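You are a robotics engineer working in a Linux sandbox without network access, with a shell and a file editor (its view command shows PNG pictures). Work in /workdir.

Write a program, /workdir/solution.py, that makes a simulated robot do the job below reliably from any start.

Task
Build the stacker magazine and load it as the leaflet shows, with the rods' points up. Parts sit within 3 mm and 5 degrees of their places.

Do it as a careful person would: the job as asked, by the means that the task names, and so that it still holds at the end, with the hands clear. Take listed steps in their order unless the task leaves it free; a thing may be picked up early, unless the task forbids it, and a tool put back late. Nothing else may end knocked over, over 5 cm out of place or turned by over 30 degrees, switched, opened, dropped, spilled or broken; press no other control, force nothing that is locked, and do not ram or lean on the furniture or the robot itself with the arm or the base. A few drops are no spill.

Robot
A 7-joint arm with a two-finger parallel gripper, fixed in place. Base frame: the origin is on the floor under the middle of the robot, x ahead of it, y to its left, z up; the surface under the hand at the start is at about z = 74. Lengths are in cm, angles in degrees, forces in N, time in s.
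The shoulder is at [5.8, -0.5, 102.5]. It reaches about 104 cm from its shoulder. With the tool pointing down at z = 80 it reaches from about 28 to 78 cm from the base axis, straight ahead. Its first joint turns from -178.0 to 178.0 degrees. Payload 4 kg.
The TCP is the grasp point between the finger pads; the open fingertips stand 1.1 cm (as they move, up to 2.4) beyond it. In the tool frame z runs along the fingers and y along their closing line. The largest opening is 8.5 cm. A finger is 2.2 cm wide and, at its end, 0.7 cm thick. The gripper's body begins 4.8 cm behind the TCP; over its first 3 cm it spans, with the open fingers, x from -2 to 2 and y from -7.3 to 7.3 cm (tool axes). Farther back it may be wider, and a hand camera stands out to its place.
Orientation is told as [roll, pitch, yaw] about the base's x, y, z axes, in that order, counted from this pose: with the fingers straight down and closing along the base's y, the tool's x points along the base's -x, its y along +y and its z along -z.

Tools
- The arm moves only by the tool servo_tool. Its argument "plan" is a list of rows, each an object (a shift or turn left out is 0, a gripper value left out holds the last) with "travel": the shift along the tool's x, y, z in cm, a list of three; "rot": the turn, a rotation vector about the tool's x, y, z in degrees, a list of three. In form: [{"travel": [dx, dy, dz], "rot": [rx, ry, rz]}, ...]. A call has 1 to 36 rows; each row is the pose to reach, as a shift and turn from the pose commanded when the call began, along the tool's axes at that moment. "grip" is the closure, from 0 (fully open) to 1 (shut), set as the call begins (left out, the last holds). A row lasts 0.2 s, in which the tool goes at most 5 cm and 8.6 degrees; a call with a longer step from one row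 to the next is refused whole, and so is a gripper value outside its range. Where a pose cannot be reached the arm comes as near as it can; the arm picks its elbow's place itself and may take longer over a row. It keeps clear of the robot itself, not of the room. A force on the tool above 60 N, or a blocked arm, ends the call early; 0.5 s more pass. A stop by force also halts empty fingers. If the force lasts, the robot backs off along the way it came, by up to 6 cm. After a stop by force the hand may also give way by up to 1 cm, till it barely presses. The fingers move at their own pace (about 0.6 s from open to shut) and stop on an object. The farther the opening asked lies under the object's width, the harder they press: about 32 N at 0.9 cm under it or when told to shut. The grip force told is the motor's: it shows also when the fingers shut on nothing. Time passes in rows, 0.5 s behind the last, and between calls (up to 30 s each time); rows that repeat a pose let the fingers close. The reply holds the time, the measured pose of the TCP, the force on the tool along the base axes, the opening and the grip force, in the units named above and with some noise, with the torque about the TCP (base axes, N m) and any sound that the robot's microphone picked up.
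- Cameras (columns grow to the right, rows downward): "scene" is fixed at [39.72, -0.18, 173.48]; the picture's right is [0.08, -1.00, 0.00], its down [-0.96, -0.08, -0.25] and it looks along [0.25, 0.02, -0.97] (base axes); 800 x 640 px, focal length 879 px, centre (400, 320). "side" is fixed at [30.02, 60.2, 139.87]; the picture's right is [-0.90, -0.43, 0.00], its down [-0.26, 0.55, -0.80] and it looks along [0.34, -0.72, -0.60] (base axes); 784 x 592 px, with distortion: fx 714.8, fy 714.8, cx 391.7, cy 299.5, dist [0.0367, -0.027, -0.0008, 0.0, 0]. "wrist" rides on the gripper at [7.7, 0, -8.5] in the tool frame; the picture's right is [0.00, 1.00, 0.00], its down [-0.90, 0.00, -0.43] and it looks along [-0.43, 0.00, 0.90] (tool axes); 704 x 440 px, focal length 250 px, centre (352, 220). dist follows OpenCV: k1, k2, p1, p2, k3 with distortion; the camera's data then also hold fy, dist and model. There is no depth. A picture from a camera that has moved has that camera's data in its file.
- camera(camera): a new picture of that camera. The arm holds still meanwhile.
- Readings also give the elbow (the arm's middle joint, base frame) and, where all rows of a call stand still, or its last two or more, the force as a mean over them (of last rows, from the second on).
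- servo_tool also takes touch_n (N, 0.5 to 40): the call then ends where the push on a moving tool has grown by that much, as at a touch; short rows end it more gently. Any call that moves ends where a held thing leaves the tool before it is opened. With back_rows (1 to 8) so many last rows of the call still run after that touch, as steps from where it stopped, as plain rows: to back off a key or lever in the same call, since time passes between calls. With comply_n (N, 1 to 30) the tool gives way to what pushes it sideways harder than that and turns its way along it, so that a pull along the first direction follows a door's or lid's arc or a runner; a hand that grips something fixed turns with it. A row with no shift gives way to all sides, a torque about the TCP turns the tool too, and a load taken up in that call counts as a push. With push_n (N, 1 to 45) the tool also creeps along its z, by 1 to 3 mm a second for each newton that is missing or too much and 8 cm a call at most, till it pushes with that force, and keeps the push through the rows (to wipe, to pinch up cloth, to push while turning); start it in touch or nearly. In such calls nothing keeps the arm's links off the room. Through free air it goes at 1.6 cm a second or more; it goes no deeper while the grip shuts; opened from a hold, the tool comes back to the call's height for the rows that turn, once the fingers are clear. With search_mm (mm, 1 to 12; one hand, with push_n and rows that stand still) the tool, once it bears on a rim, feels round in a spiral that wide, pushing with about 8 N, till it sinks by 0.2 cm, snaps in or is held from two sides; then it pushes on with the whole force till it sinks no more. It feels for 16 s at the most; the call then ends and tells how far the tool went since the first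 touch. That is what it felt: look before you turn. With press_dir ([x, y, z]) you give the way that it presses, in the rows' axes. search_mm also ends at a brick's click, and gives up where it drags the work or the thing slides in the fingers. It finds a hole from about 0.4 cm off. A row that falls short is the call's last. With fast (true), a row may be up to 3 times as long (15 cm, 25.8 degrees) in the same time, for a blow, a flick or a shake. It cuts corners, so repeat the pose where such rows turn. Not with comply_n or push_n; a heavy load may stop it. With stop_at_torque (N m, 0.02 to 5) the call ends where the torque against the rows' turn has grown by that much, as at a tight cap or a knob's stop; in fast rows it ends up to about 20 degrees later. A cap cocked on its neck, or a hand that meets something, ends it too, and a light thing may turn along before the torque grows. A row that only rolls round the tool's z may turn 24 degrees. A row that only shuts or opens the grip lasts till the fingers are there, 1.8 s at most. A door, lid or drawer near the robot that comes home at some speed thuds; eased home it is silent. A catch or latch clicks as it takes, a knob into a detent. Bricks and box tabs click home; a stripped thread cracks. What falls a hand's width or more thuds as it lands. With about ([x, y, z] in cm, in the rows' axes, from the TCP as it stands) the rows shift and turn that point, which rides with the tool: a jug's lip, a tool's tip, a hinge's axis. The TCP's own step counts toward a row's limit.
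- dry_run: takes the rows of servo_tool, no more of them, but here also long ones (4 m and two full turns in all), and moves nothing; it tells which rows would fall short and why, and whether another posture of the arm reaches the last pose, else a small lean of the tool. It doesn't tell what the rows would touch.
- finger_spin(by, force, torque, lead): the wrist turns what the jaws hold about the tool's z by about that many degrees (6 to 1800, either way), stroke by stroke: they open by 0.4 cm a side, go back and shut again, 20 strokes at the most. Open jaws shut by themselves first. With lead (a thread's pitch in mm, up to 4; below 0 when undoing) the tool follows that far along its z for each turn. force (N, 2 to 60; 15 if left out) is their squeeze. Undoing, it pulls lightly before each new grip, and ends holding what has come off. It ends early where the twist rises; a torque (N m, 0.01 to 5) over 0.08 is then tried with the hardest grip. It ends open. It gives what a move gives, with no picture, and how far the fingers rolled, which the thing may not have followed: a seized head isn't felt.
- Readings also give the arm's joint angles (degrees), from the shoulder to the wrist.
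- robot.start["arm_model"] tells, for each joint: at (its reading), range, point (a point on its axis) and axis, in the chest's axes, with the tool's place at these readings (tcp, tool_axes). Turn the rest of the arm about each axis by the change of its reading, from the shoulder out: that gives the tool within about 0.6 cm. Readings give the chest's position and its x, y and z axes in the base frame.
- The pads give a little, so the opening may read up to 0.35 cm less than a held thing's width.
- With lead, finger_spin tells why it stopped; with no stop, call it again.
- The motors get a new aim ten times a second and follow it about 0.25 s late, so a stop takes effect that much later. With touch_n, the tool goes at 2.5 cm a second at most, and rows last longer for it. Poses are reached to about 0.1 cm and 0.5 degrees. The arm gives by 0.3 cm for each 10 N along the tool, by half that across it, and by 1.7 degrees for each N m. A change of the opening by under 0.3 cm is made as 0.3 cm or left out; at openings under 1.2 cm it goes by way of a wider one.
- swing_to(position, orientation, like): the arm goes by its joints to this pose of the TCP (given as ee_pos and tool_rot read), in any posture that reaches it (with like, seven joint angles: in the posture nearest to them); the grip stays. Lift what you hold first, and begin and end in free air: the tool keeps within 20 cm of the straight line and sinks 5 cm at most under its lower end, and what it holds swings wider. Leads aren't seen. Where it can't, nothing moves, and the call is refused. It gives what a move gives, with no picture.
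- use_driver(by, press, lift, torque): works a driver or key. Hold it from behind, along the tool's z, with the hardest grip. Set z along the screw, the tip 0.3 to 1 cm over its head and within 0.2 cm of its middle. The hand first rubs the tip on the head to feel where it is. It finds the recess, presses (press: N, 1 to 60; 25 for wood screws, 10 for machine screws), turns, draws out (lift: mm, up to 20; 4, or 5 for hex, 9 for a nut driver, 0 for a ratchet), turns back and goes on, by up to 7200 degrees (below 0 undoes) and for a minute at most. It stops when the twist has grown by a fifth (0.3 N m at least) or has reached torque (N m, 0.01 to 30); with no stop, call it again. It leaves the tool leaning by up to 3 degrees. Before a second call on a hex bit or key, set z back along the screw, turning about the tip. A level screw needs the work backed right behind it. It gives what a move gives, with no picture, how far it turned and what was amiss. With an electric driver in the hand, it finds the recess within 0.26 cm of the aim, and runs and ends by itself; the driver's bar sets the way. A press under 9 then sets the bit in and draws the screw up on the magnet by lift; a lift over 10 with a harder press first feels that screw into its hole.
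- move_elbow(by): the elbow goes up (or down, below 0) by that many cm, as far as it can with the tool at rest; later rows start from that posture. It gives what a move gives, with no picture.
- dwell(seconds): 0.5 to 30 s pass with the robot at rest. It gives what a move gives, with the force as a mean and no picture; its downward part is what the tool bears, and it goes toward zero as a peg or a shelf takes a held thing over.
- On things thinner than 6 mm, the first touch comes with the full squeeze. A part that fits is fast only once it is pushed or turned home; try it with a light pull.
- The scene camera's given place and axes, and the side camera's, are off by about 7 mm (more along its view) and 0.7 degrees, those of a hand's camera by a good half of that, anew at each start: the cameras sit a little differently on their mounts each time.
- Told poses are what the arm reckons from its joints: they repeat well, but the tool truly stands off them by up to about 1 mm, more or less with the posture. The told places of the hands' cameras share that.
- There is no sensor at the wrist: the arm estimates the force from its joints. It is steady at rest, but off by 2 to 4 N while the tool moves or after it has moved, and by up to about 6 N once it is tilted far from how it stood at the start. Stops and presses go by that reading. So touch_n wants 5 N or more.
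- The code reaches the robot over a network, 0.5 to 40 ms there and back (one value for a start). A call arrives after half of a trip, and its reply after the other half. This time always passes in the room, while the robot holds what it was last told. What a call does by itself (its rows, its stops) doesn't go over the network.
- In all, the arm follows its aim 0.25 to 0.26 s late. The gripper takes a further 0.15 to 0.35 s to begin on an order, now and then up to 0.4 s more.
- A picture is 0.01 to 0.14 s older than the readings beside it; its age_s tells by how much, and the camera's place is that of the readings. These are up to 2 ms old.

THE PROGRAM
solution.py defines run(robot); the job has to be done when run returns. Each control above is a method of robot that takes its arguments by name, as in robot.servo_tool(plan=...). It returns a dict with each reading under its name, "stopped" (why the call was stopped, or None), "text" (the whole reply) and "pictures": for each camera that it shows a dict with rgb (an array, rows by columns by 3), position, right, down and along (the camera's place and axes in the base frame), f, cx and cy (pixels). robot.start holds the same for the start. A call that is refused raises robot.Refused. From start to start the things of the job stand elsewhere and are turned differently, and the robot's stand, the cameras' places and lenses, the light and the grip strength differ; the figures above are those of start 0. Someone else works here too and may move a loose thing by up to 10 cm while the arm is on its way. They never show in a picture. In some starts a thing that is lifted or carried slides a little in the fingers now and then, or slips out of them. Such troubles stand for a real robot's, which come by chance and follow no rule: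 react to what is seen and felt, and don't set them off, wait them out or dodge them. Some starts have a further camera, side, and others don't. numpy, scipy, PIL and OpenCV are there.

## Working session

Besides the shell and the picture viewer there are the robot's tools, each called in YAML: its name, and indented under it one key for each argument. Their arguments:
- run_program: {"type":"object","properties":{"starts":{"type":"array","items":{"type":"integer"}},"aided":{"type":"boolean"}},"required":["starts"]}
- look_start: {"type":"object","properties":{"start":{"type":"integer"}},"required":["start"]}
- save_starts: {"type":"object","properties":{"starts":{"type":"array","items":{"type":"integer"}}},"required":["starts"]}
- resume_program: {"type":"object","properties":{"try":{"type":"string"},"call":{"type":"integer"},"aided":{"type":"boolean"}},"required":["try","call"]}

Start 0 reads:
t: 0.0
ee_pos: [46.56, -27.91, 105.96]
tool_rot: [0.0, 0.2, 0.1]
contact_force: [0.0, 0.0, 0.0]
torque: [0.0, 0.0, 0.0]
gripper_width: 8.51
gripper_force: 0.1
joint angles: [-16.8, 26.7, 29.9, 71.9, -12.9, 84.9, -134.7]
elbow: [24.21, -6.08, 139.92]
chest position: [-0.01, 0.02, 102.49]
chest axes: [[1.0, 0.0004, 0.0], [-0.0004, 1.0, 0.0], [0.0, 0.0, 1.0]]
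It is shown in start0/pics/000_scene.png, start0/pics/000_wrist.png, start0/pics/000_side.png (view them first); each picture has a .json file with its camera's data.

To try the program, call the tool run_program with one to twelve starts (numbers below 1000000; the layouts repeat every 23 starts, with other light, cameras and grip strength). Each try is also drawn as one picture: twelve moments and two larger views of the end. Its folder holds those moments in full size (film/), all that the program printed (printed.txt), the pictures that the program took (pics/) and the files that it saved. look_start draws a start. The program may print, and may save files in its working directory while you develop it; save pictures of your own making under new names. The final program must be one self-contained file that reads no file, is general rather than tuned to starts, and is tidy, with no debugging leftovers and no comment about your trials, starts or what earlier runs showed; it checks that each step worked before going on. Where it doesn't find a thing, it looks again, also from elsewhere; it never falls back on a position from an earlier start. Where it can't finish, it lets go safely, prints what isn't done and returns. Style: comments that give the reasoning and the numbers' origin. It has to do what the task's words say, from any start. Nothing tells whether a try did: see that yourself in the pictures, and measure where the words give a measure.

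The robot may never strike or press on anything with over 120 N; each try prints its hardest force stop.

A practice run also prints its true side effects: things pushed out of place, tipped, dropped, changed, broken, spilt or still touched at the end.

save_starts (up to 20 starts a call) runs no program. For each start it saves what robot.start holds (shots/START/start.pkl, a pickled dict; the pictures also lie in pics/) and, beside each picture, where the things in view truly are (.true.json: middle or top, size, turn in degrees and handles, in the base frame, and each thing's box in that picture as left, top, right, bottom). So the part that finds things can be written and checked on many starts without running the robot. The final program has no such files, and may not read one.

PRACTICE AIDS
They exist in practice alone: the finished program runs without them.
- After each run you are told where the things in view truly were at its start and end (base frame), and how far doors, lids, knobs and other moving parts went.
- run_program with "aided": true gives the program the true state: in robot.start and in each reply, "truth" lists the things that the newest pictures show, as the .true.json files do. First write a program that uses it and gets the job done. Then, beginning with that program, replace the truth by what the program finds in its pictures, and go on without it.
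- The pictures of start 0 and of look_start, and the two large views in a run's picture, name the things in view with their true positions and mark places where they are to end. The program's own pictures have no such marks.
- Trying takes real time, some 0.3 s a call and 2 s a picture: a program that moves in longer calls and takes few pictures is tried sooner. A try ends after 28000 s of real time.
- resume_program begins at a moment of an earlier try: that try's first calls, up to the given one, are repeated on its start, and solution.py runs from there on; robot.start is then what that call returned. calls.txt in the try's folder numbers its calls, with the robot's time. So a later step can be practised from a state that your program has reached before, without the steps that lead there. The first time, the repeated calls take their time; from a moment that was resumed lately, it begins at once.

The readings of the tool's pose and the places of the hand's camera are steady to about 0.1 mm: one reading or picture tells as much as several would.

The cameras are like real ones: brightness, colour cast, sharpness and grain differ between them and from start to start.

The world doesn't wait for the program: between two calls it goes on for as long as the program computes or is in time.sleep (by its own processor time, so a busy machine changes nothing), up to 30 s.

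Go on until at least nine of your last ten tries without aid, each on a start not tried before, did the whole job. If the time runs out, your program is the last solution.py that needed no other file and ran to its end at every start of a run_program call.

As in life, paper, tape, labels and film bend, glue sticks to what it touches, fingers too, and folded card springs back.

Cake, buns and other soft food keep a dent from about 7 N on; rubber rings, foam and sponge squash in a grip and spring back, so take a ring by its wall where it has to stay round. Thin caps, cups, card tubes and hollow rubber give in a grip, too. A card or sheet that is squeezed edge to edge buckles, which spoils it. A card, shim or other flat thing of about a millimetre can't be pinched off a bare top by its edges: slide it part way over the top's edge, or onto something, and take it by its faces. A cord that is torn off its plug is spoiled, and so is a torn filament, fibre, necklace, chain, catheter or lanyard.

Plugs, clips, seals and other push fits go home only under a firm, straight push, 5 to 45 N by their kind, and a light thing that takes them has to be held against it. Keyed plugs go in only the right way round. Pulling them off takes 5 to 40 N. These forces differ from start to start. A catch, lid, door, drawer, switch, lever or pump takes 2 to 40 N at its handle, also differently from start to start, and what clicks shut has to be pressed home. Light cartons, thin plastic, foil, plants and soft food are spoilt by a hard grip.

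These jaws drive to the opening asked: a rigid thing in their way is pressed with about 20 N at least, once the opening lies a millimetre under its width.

```bash
cd /workdir; ls -laR . | head -50; cat start0/pics/*.json
```

```text
.:
total 16
drwxr-xr-x  4 agent agent 4096 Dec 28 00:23 .
drwxr-xr-x 22 root  root  4096 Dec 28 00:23 ..
drwxr-xr-x  2 agent agent 4096 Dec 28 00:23 pics
drwxr-xr-x  3 agent agent 4096 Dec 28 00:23 start0

./pics:
total 8
drwxr-xr-x 2 agent agent 4096 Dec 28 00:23 .
drwxr-xr-x 4 agent agent 4096 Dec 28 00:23 ..

./start0:
total 12
drwxr-xr-x 3 agent agent 4096 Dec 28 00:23 .
drwxr-xr-x 4 agent agent 4096 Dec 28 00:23 ..
drwxr-xr-x 2 agent agent 4096 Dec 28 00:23 pics

./start0/pics:
total 1584
drwxr-xr-x 2 agent agent   4096 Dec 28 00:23 .
drwxr-xr-x 3 agent agent   4096 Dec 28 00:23 ..
-rw-r--r-- 1 agent agent    196 Jan  1  1970 000_scene.json
-rw-r--r-- 1 agent agent 610286 Jan  1  1970 000_scene.png
-rw-r--r-- 1 agent agent    271 Jan  1  1970 000_side.json
-rw-r--r-- 1 agent agent 650405 Jan  1  1970 000_side.png
-rw-r--r-- 1 agent agent    195 Jan  1  1970 000_wrist.json
-rw-r--r-- 1 agent agent 339796 Jan  1  1970 000_wrist.png
{"position": [39.72, -0.18, 173.48], "right": [0.0808, -0.9967, 0.0], "down": [-0.9642, -0.0782, -0.2535], "along": [0.2527, 0.0205, -0.9673], "f": 879.2, "cx": 400.0, "cy": 320.0, "age_s": 0.076}{"position": [30.02, 60.2, 139.87], "right": [-0.9044, -0.4267, 0.0], "down": [-0.2576, 0.5459, -0.7973], "along": [0.3402, -0.7211, -0.6036], "f": 714.8, "cx": 391.7, "cy": 299.5, "fy": 714.8, "dist": [0.0367, -0.027, -0.0008, 0.0, 0], "model": "radial", "age_s": 0.081}{"position": [38.78, -27.83, 114.44], "right": [0.0005, 1.0, 0.0001], "down": [0.9044, -0.0005, 0.4267], "along": [0.4267, -0.0002, -0.9044], "f": 249.6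, "cx": 352.0, "cy": 220.0, "age_s": 0.024}
```

View /workdir/start0/pics/000_scene.png

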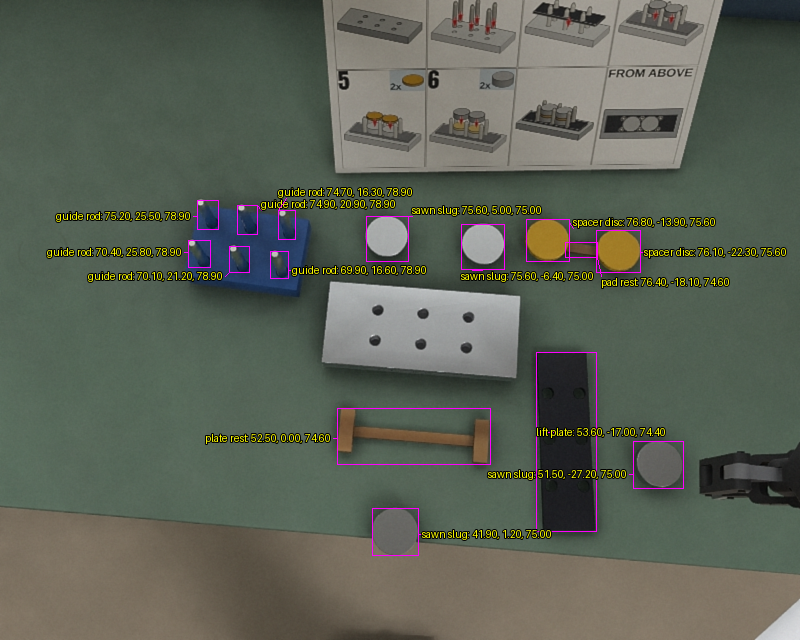

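View /workdir/start0/pics/000_wrist.png

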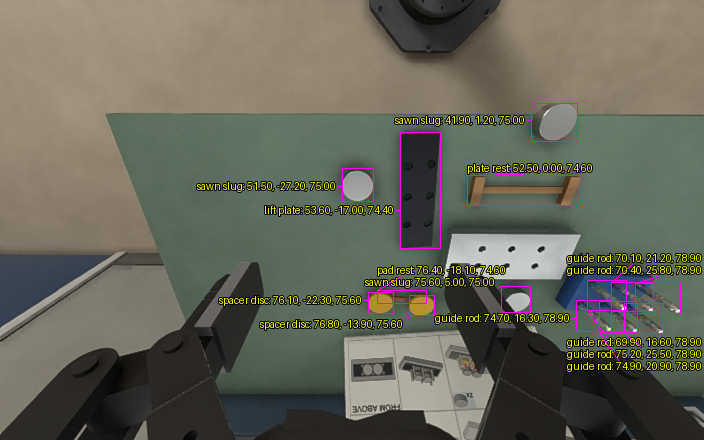

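View /workdir/start0/pics/000_side.png

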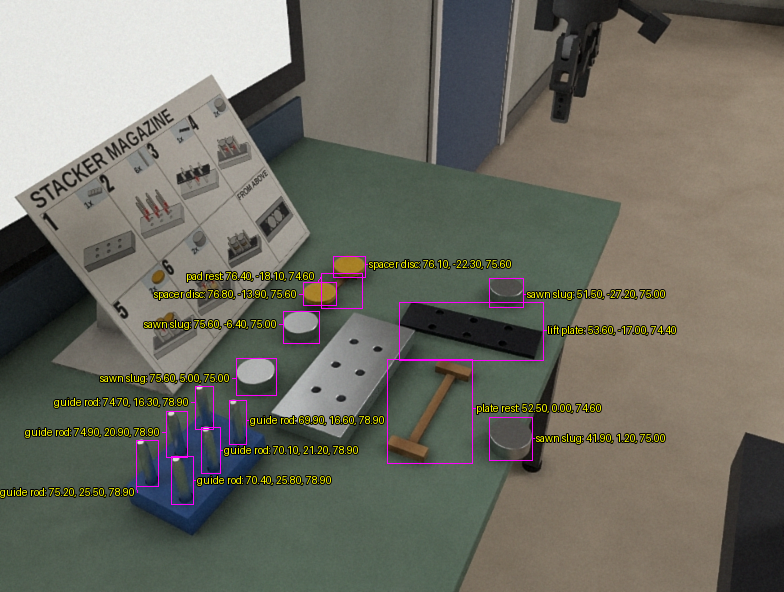

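save_starts:
  starts: [0,1,2,3,4,5,6,7,8,9,10,11,12,13,14,15,16,17,18,19]

```text
shots/0: start.pkl, pics/000_scene.true.json, pics/000_wrist.true.json, pics/000_side.true.json
shots/1: start.pkl, pics/000_scene.true.json, pics/000_wrist.true.json, pics/000_side.true.json
shots/2: start.pkl, pics/000_scene.true.json, pics/000_wrist.true.json, pics/000_side.true.json
shots/3: start.pkl, pics/000_scene.true.json, pics/000_wrist.true.json, pics/000_side.true.json
shots/4: start.pkl, pics/000_scene.true.json, pics/000_wrist.true.json, pics/000_side.true.json
shots/5: start.pkl, pics/000_scene.true.json, pics/000_wrist.true.json, pics/000_side.true.json
shots/6: start.pkl, pics/000_scene.true.json, pics/000_wrist.true.json, pics/000_side.true.json
shots/7: start.pkl, pics/000_scene.true.json, pics/000_wrist.true.json, pics/000_side.true.json
shots/8: start.pkl, pics/000_scene.true.json, pics/000_wrist.true.json, pics/000_side.true.json
shots/9: start.pkl, pics/000_scene.true.json, pics/000_wrist.true.json, pics/000_side.true.json
shots/10: start.pkl, pics/000_scene.true.json, pics/000_wrist.true.json, pics/000_side.true.json
shots/11: start.pkl, pics/000_scene.true.json, pics/000_wrist.true.json, pics/000_side.true.json
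shots/12: start.pkl, pics/000_scene.true.json, pics/000_wrist.true.json, pics/000_side.true.json
shots/13: start.pkl, pics/000_scene.true.json, pics/000_wrist.true.json, pics/000_side.true.json
shots/14: start.pkl, pics/000_scene.true.json, pics/000_wrist.true.json, pics/000_side.true.json
shots/15: start.pkl, pics/000_scene.true.json, pics/000_wrist.true.json, pics/000_side.true.json
shots/16: start.pkl, pics/000_scene.true.json, pics/000_wrist.true.json, pics/000_side.true.json
shots/17: start.pkl, pics/000_scene.true.json, pics/000_wrist.true.json, pics/000_side.true.json
shots/18: start.pkl, pics/000_scene.true.json, pics/000_wrist.true.json, pics/000_side.true.json
shots/19: start.pkl, pics/000_scene.true.json, pics/000_wrist.true.json, pics/000_side.true.json
```

```bash
cd /workdir; nproc; free -g; python3 -V; python3 -c "
import cv2,numpy,scipy;print(cv2.__version__,numpy.__version__,scipy.__version__)"; pip list 2>/dev/null; ls -R shots | head -40
```

```text
2
               total        used        free      shared  buff/cache   available
Mem:               3           0           3           0           0           3
Swap:              0           0           0
Python 3.13.15
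4.12.0 2.3.5 1.16.1
shots:
0
1
10
11
12
13
14
15
16
17
18
19
2
3
4
5
6
7
8
9

shots/0:
pics
start.pkl

shots/0/pics:
000_scene.json
000_scene.png
000_scene.true.json
000_side.json
000_side.png
000_side.true.json
000_wrist.json
000_wrist.png
000_wrist.true.json

shots/1:
pics
start.pkl
```

save_starts:
  starts: [20,21,22,23,24,25,26,27,28,29,30,31,32,33,34,35,36,37,38,39]

```text
shots/20: start.pkl, pics/000_scene.true.json, pics/000_wrist.true.json, pics/000_side.true.json
shots/21: start.pkl, pics/000_scene.true.json, pics/000_wrist.true.json, pics/000_side.true.json
shots/22: start.pkl, pics/000_scene.true.json, pics/000_wrist.true.json, pics/000_side.true.json
shots/23: start.pkl, pics/000_scene.true.json, pics/000_wrist.true.json, pics/000_side.true.json
shots/24: start.pkl, pics/000_scene.true.json, pics/000_wrist.true.json, pics/000_side.true.json
shots/25: start.pkl, pics/000_scene.true.json, pics/000_wrist.true.json, pics/000_side.true.json
shots/26: start.pkl, pics/000_scene.true.json, pics/000_wrist.true.json, pics/000_side.true.json
shots/27: start.pkl, pics/000_scene.true.json, pics/000_wrist.true.json, pics/000_side.true.json
shots/28: start.pkl, pics/000_scene.true.json, pics/000_wrist.true.json, pics/000_side.true.json
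shots/29: start.pkl, pics/000_scene.true.json, pics/000_wrist.true.json, pics/000_side.true.json
shots/30: start.pkl, pics/000_scene.true.json, pics/000_wrist.true.json, pics/000_side.true.json
shots/31: start.pkl, pics/000_scene.true.json, pics/000_wrist.true.json, pics/000_side.true.json
shots/32: start.pkl, pics/000_scene.true.json, pics/000_wrist.true.json, pics/000_side.true.json
shots/33: start.pkl, pics/000_scene.true.json, pics/000_wrist.true.json, pics/000_side.true.json
shots/34: start.pkl, pics/000_scene.true.json, pics/000_wrist.true.json, pics/000_side.true.json
shots/35: start.pkl, pics/000_scene.true.json, pics/000_wrist.true.json, pics/000_side.true.json
shots/36: start.pkl, pics/000_scene.true.json, pics/000_wrist.true.json, pics/000_side.true.json
shots/37: start.pkl, pics/000_scene.true.json, pics/000_wrist.true.json, pics/000_side.true.json
shots/38: start.pkl, pics/000_scene.true.json, pics/000_wrist.true.json, pics/000_side.true.json
shots/39: start.pkl, pics/000_scene.true.json, pics/000_wrist.true.json, pics/000_side.true.json
```

```bash
cd /workdir; cat shots/0/pics/000_scene.true.json; echo; python3 -c "
import pickle
s=pickle.load(open('shots/0/start.pkl','rb'))
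for k,v in s.items():
    if k=='pictures':
        for c,p in v.items(): print(c,{a:(b if a!='rgb' else b.shape) for a,b in p.items()})
    else: print(k,':',v)
"
```

```text
{"time_s": 0.0, "things": [{"name": "guide rod", "centre": [70.4, 25.8, 78.9], "size": [1.2, 1.2, 8.6], "yaw": -93.0, "tilt": 0, "foot_top_z": [74.6, 83.2], "box": [188, 240, 210, 267]}, {"name": "guide rod", "centre": [70.1, 21.2, 78.9], "size": [1.2, 1.2, 8.6], "yaw": -93.0, "tilt": 0, "foot_top_z": [74.6, 83.2], "box": [229, 246, 249, 272]}, {"name": "guide rod", "centre": [69.9, 16.6, 78.9], "size": [1.2, 1.2, 8.6], "yaw": -93.0, "tilt": 0, "foot_top_z": [74.6, 83.2], "box": [270, 251, 288, 278]}, {"name": "guide rod", "centre": [75.2, 25.5, 78.9], "size": [1.2, 1.2, 8.6], "yaw": -93.0, "tilt": 0, "foot_top_z": [74.6, 83.2], "box": [197, 200, 218, 229]}, {"name": "guide rod", "centre": [74.9, 20.9, 78.9], "size": [1.2, 1.2, 8.6], "yaw": -93.0, "tilt": 0, "foot_top_z": [74.6, 83.2], "box": [237, 205, 257, 234]}, {"name": "guide rod", "centre": [74.7, 16.3, 78.9], "size": [1.2, 1.2, 8.6], "yaw": -93.0, "tilt": 0, "foot_top_z": [74.6, 83.2], "box": [278, 210, 295, 239]}, {"name": "lift plate", "centre": [53.6, -17.0, 74.4], "size": [20.0, 5.7, 0.8], "yaw": -176.0, "tilt": 0, "foot_top_z": [74.0, 74.8], "box": [536, 352, 596, 531]}, {"name": "sawn slug", "centre": [75.6, 5.0, 75.0], "size": [5.0, 5.0, 2.0], "yaw": 140.0, "tilt": 0, "foot_top_z": [74.0, 76.0], "box": [366, 216, 408, 261]}, {"name": "sawn slug", "centre": [75.6, -6.4, 75.0], "size": [5.0, 5.0, 2.0], "yaw": -113.0, "tilt": 0, "foot_top_z": [74.0, 76.0], "box": [461, 224, 504, 269]}, {"name": "spacer disc", "centre": [76.8, -13.9, 75.6], "size": [5.0, 5.0, 0.8], "yaw": -94.0, "tilt": 0, "foot_top_z": [75.2, 76.0], "box": [526, 219, 569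, 261]}, {"name": "sawn slug", "centre": [41.9, 1.2, 75.0], "size": [5.0, 5.0, 2.0], "yaw": -76.0, "tilt": 0, "foot_top_z": [74.0, 76.0], "box": [372, 508, 418, 555]}, {"name": "sawn slug", "centre": [51.5, -27.2, 75.0], "size": [5.0, 5.0, 2.0], "yaw": 27.0, "tilt": 0, "foot_top_z": [74.0, 76.0], "box": [633, 441, 683, 488]}, {"name": "spacer disc", "centre": [76.1, -22.3, 75.6], "size": [5.0, 5.0, 0.8], "yaw": -94.0, "tilt": 0, "foot_top_z": [75.2, 76.0], "box": [596, 230, 640, 272]}, {"name": "plate rest", "centre": [52.5, 0.0, 74.6], "size": [16.8, 4.8, 1.2], "yaw": -90.0, "tilt": 0, "foot_top_z": [74.0, 75.2], "box": [337, 408, 490, 464]}, {"name": "pad rest", "centre": [76.4, -18.1, 74.6], "size": [10.0, 3.8, 1.2], "yaw": -94.0, "tilt": 0, "foot_top_z": [74.0, 75.2], "box": [565, 242, 597, 257]}]}
stopped : None
text : t: 0.0
ee_pos: [46.56, -27.91, 105.96]
tool_rot: [0.0, 0.2, 0.1]
contact_force: [0.0, 0.0, 0.0]
torque: [0.0, 0.0, 0.0]
gripper_width: 8.51
gripper_force: 0.1
joint angles: [-16.8, 26.7, 29.9, 71.9, -12.9, 84.9, -134.7]
elbow: [24.21, -6.08, 139.92]
chest position: [-0.01, 0.02, 102.49]
chest axes: [[1.0, 0.0004, 0.0], [-0.0004, 1.0, 0.0], [0.0, 0.0, 1.0]]
t : 0.0
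ee_pos : [46.56, -27.91, 105.96]
tool_rot : [0.0, 0.2, 0.1]
contact_force : [0.0, 0.0, 0.0]
torque : [0.0, 0.0, 0.0]
gripper_width : 8.51
gripper_force : 0.1
joint angles : [-16.8, 26.7, 29.9, 71.9, -12.9, 84.9, -134.7]
elbow : [24.21, -6.08, 139.92]
chest position : [-0.01, 0.02, 102.49]
chest axes : [[1.0, 0.0004, 0.0], [-0.0004, 1.0, 0.0], [0.0, 0.0, 1.0]]
scene {'position': array([ 39.72,  -0.18, 173.48]), 'right': array([ 0.0808, -0.9967,  0.    ]), 'down': array([-0.9642, -0.0782, -0.2535]), 'along': array([ 0.2527,  0.0205, -0.9673]), 'f': 879.2, 'cx': 400.0, 'cy': 320.0, 'age_s': 0.076, 'rgb': (640, 800, 3)}
wrist {'position': array([ 38.78, -27.83, 114.44]), 'right': array([5.e-04, 1.e+00, 1.e-04]), 'down': array([ 9.044e-01, -5.000e-04,  4.267e-01]), 'along': array([ 4.267e-01, -2.000e-04, -9.044e-01]), 'f': 249.6, 'cx': 352.0, 'cy': 220.0, 'age_s': 0.024, 'rgb': (440, 704, 3)}
side {'position': array([ 30.02,  60.2 , 139.87]), 'right': array([-0.9044, -0.4267,  0.    ]), 'down': array([-0.2576,  0.5459, -0.7973]), 'along': array([ 0.3402, -0.7211, -0.6036]), 'f': 714.8, 'cx': 391.7, 'cy': 299.5, 'fy': 714.8, 'dist': array([ 0.0367, -0.027 , -0.0008,  0.    ,  0.    ]), 'model': 'radial', 'age_s': 0.081, 'rgb': (592, 784, 3)}
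arm_model : {'at': [-16.85, 26.69, 29.94, 71.85, -12.89, 84.89, -134.66], 'range': [[-175.0, 175.0], [-126.0, 126.0], [-175.0, 175.0], [2.0, 145.0], [-175.0, 175.0], [-117.0, 117.0], [-175.0, 175.0]], 'point': [[6.0, 0.0, -12.84], [5.84, -0.51, 0.0], [14.7, -3.86, 18.8], [24.18, -6.15, 37.45], [39.21, -20.46, 35.4], [46.65, -27.94, 34.43], [46.61, -27.93, 17.68]], 'axis': [[0.0, 0.0, 1.0], [0.2898, 0.9571, 0.0], [-0.4299, 0.1302, -0.8935], [0.6779, 0.7001, -0.2242], [-0.7006, 0.7077, 0.0915], [0.7105, 0.7037, -0.0021], [0.0032, -0.0002, 1.0]], 'slides': [False, False, False, False, False, False, False], 'tcp': [46.56, -27.92, 3.48], 'tool_axes': [[-1.0, -0.001, 0.0032], [-0.001, 1.0, 0.0002], [-0.0032, 0.0002, -1.0]]}
```

```bash
cd /workdir; mkdir -p tmp; cat > tmp/m.py <<'E'
import pickle,cv2,numpy as np,sys
def L(i): return pickle.load(open(f'shots/{i}/start.pkl','rb'))
for g in range(4):
    ims=[]
    for i in range(g*6,g*6+6):
        s=L(i); im=s['pictures']['scene']['rgb'][:,:,::-1].copy()
        im=cv2.resize(im,(660,528),interpolation=cv2.INTER_AREA)
        cv2.putText(im,str(i),(10,30),0,1,(0,255,255),2); ims.append(im)
    cv2.imwrite(f'tmp/m{g}.png',np.vstack([np.hstack(ims[:3]),np.hstack(ims[3:])]))
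for i in range(40):
    s=L(i); print(i,s['ee_pos'],s['tool_rot'],list(s['pictures']),[(p['rgb'].shape[:2],p['f']) for p in s['pictures'].values()],s['pictures']['scene']['position'],s['chest position'])
E
python3 tmp/m.py
```

```text
0 [46.56, -27.91, 105.96] [0.0, 0.2, 0.1] ['scene', 'wrist', 'side'] [((640, 800), 879.2), ((440, 704), 249.6), ((592, 784), 714.8)] [ 39.72  -0.18 173.48] [-0.01, 0.02, 102.49]
1 [49.18, -21.94, 105.86] [0.0, -0.1, 0.0] ['scene', 'wrist', 'side'] [((640, 800), 644.3), ((440, 704), 249.6), ((592, 784), 790.0)] [ 35.84  20.67 174.71] [-0.01, 0.02, 102.47]
2 [41.26, 28.34, 106.55] [0.0, 0.0, 0.0] ['scene', 'wrist', 'side'] [((640, 800), 627.6), ((440, 704), 249.6), ((592, 784), 790.0)] [ 36.17 -28.17 171.85] [0.0, -0.0, 102.5]
3 [50.03, -14.17, 101.71] [-0.1, -0.2, 0.2] ['scene', 'wrist', 'side'] [((640, 800), 565.8), ((440, 704), 249.6), ((592, 784), 790.0)] [ 48.85  32.16 176.89] [-0.0, 0.02, 102.48]
4 [45.91, 2.64, 107.19] [0.0, -0.1, 0.0] ['scene', 'wrist', 'side'] [((640, 800), 879.2), ((440, 704), 249.6), ((592, 784), 698.4)] [ 29.59  33.43 206.33] [-0.01, -0.01, 102.47]
5 [36.21, 28.33, 100.12] [0.0, 0.0, 0.1] ['scene', 'wrist', 'side'] [((640, 800), 739.3), ((440, 704), 249.6), ((592, 784), 790.0)] [ 24.29 -12.73 171.64] [0.02, -0.01, 102.48]
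6 [51.3, -17.95, 103.57] [0.0, 0.0, 0.0] ['scene', 'wrist', 'side'] [((640, 800), 658.4), ((440, 704), 249.6), ((592, 784), 790.0)] [ 51.56  14.49 175.59] [-0.01, -0.03, 102.47]
7 [50.09, -14.11, 105.87] [0.0, -0.1, 0.1] ['scene', 'wrist', 'side'] [((640, 800), 767.0), ((440, 704), 249.6), ((592, 784), 790.0)] [ 49.88   2.16 176.53] [0.01, 0.0, 102.46]
8 [44.75, 10.49, 109.38] [0.0, 0.0, 0.1] ['scene', 'wrist', 'side'] [((640, 800), 879.2), ((440, 704), 249.6), ((592, 784), 790.0)] [ 19.41 -40.34 206.76] [0.0, -0.01, 102.47]
9 [49.18, -23.14, 99.7] [0.0, 0.0, 0.0] ['scene', 'wrist', 'side'] [((640, 800), 720.8), ((440, 704), 249.6), ((592, 784), 790.0)] [ 31.64  12.86 175.32] [-0.01, -0.01, 102.48]
10 [48.96, -23.65, 101.23] [0.0, -0.1, 0.0] ['scene', 'wrist', 'side'] [((640, 800), 682.6), ((440, 704), 249.6), ((592, 784), 790.0)] [ 50.6   41.88 169.37] [-0.01, -0.01, 102.48]
11 [35.5, 27.45, 100.36] [0.0, 0.0, 0.0] ['scene', 'wrist', 'side'] [((640, 800), 702.0), ((440, 704), 249.6), ((592, 784), 790.0)] [ 29.4  -18.   178.62] [-0.01, 0.0, 102.49]
12 [35.19, -29.7, 109.23] [-0.2, -0.2, 0.0] ['scene', 'wrist', 'side'] [((640, 800), 671.7), ((440, 704), 249.6), ((592, 784), 678.0)] [ 30.33   2.34 181.26] [0.01, -0.01, 102.48]
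13 [31.97, 36.38, 104.82] [0.0, 0.1, 0.1] ['scene', 'wrist', 'side'] [((640, 800), 749.7), ((440, 704), 249.6), ((592, 784), 790.0)] [ 37.01 -19.17 174.89] [0.01, -0.01, 102.49]
14 [52.26, -14.99, 102.07] [0.0, -0.1, 0.0] ['scene', 'wrist', 'side'] [((640, 800), 720.3), ((440, 704), 249.6), ((592, 784), 737.6)] [ 29.72  20.48 180.07] [0.0, -0.01, 102.49]
15 [43.61, 29.46, 106.47] [0.1, 0.0, 0.0] ['scene', 'wrist', 'side'] [((640, 800), 746.2), ((440, 704), 249.6), ((592, 784), 774.6)] [ 26.82  -6.29 178.22] [-0.02, 0.0, 102.49]
16 [41.75, -19.28, 106.95] [-0.1, -0.1, 0.1] ['scene', 'wrist', 'side'] [((640, 800), 715.9), ((440, 704), 249.6), ((592, 784), 659.1)] [ 34.43  11.54 178.07] [-0.01, 0.0, 102.47]
17 [31.39, 35.69, 104.94] [0.0, 0.0, 0.1] ['scene', 'wrist', 'side'] [((640, 800), 720.3), ((440, 704), 249.6), ((592, 784), 790.0)] [ 27.46  -0.87 181.8 ] [-0.03, -0.01, 102.49]
18 [47.35, 17.31, 100.32] [0.0, 0.0, 0.0] ['scene', 'wrist', 'side'] [((640, 800), 710.2), ((440, 704), 249.6), ((592, 784), 665.1)] [ 34.6    7.19 181.11] [-0.0, -0.0, 102.5]
19 [47.1, 21.75, 102.68] [0.0, 0.0, 0.0] ['scene', 'wrist', 'side'] [((640, 800), 619.6), ((440, 704), 249.6), ((592, 784), 790.0)] [ 57.12 -21.11 171.98] [0.01, -0.02, 102.48]
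20 [36.99, -23.65, 99.92] [0.0, 0.0, 0.0] ['scene', 'wrist', 'side'] [((640, 800), 637.8), ((440, 704), 249.6), ((592, 784), 777.0)] [ 40.72   2.3  173.2 ] [-0.02, 0.02, 102.48]
21 [43.08, -15.88, 108.33] [-0.1, 0.1, 0.0] ['scene', 'wrist', 'side'] [((640, 800), 577.0), ((440, 704), 249.6), ((592, 784), 790.0)] [ 41.32   9.87 173.93] [0.01, -0.0, 102.47]
22 [43.0, 16.38, 104.34] [0.0, 0.0, 0.0] ['scene', 'wrist', 'side'] [((640, 800), 596.4), ((440, 704), 249.6), ((592, 784), 790.0)] [ 34.77 -26.28 169.4 ] [-0.0, 0.01, 102.48]
23 [39.78, 23.08, 109.38] [0.1, 0.0, 0.1] ['scene', 'wrist', 'side'] [((640, 800), 601.2), ((440, 704), 249.6), ((592, 784), 790.0)] [ 32.58 -21.1  169.26] [0.01, -0.02, 102.47]
24 [44.48, -26.44, 109.1] [0.0, 0.0, 0.0] ['scene', 'wrist', 'side'] [((640, 800), 594.0), ((440, 704), 249.6), ((592, 784), 790.0)] [ 72.78   8.07 178.24] [-0.01, 0.01, 102.49]
25 [38.15, 25.62, 101.65] [-0.1, 0.0, 0.0] ['scene', 'wrist', 'side'] [((640, 800), 612.4), ((440, 704), 249.6), ((592, 784), 790.0)] [ 36.31   0.41 177.55] [0.01, 0.02, 102.47]
26 [36.09, 28.55, 101.27] [0.0, -0.1, -0.1] ['scene', 'wrist', 'side'] [((640, 800), 576.0), ((440, 704), 249.6), ((592, 784), 695.1)] [ 47.27  33.99 175.94] [-0.01, 0.0, 102.48]
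27 [44.54, -31.86, 99.29] [0.0, 0.0, 0.1] ['scene', 'wrist', 'side'] [((640, 800), 879.2), ((440, 704), 249.6), ((592, 784), 790.0)] [ 15.32  23.09 204.86] [0.0, -0.01, 102.49]
28 [32.81, 32.13, 104.04] [-0.2, 0.1, -0.4] ['scene', 'wrist', 'side'] [((640, 800), 593.2), ((440, 704), 249.6), ((592, 784), 790.0)] [ 40.18 -23.85 172.57] [0.0, 0.0, 102.48]
29 [48.51, 7.35, 105.09] [0.0, 0.0, 0.0] ['scene', 'wrist', 'side'] [((640, 800), 728.9), ((440, 704), 249.6), ((592, 784), 745.3)] [ 49.24 -20.43 170.56] [0.01, -0.01, 102.49]
30 [44.92, -9.93, 108.95] [0.0, 0.0, 0.1] ['scene', 'wrist', 'side'] [((640, 800), 651.0), ((440, 704), 249.6), ((592, 784), 570.3)] [ 45.9   13.73 175.27] [0.0, 0.01, 102.48]
31 [33.71, 34.16, 100.14] [0.1, 0.0, 0.0] ['scene', 'wrist', 'side'] [((640, 800), 679.2), ((440, 704), 249.6), ((592, 784), 790.0)] [ 22.91  -1.75 178.65] [-0.0, -0.03, 102.49]
32 [33.7, 25.47, 108.83] [-0.1, 0.0, 0.0] ['scene', 'wrist', 'side'] [((640, 800), 793.7), ((440, 704), 249.6), ((592, 784), 790.0)] [ 20.     1.7  172.41] [-0.01, -0.01, 102.47]
33 [35.23, 30.58, 108.91] [0.0, 0.0, -0.1] ['scene', 'wrist', 'side'] [((640, 800), 678.0), ((440, 704), 249.6), ((592, 784), 741.9)] [ 44.58  33.61 172.27] [-0.02, 0.0, 102.5]
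34 [47.91, 19.91, 99.08] [0.1, -0.1, 0.0] ['scene', 'wrist', 'side'] [((640, 800), 739.6), ((440, 704), 249.6), ((592, 784), 770.9)] [ 29.05   6.22 181.68] [0.02, -0.0, 102.46]
35 [47.27, 26.83, 104.87] [0.0, 0.0, 0.1] ['scene', 'wrist', 'side'] [((640, 800), 879.2), ((440, 704), 249.6), ((592, 784), 790.0)] [ 29.2  -13.11 180.06] [-0.01, -0.01, 102.48]
36 [47.16, 18.58, 104.27] [0.0, 0.0, 0.0] ['scene', 'wrist', 'side'] [((640, 800), 760.7), ((440, 704), 249.6), ((592, 784), 760.4)] [ 42.31 -19.21 175.61] [0.02, 0.02, 102.49]
37 [45.59, 29.51, 103.95] [0.0, 0.0, 0.0] ['scene', 'wrist', 'side'] [((640, 800), 594.4), ((440, 704), 249.6), ((592, 784), 714.2)] [ 61.65   9.63 180.97] [-0.01, -0.02, 102.47]
38 [36.8, 29.37, 103.09] [0.0, 0.0, 0.0] ['scene', 'wrist', 'side'] [((640, 800), 827.4), ((440, 704), 249.6), ((592, 784), 618.4)] [ 46.59  18.92 181.72] [0.01, -0.0, 102.48]
39 [48.74, -24.0, 105.29] [0.0, 0.0, 0.0] ['scene', 'wrist', 'side'] [((640, 800), 879.2), ((440, 704), 249.6), ((592, 784), 679.5)] [ 26.95  40.1  207.39] [-0.02, -0.0, 102.49]
```

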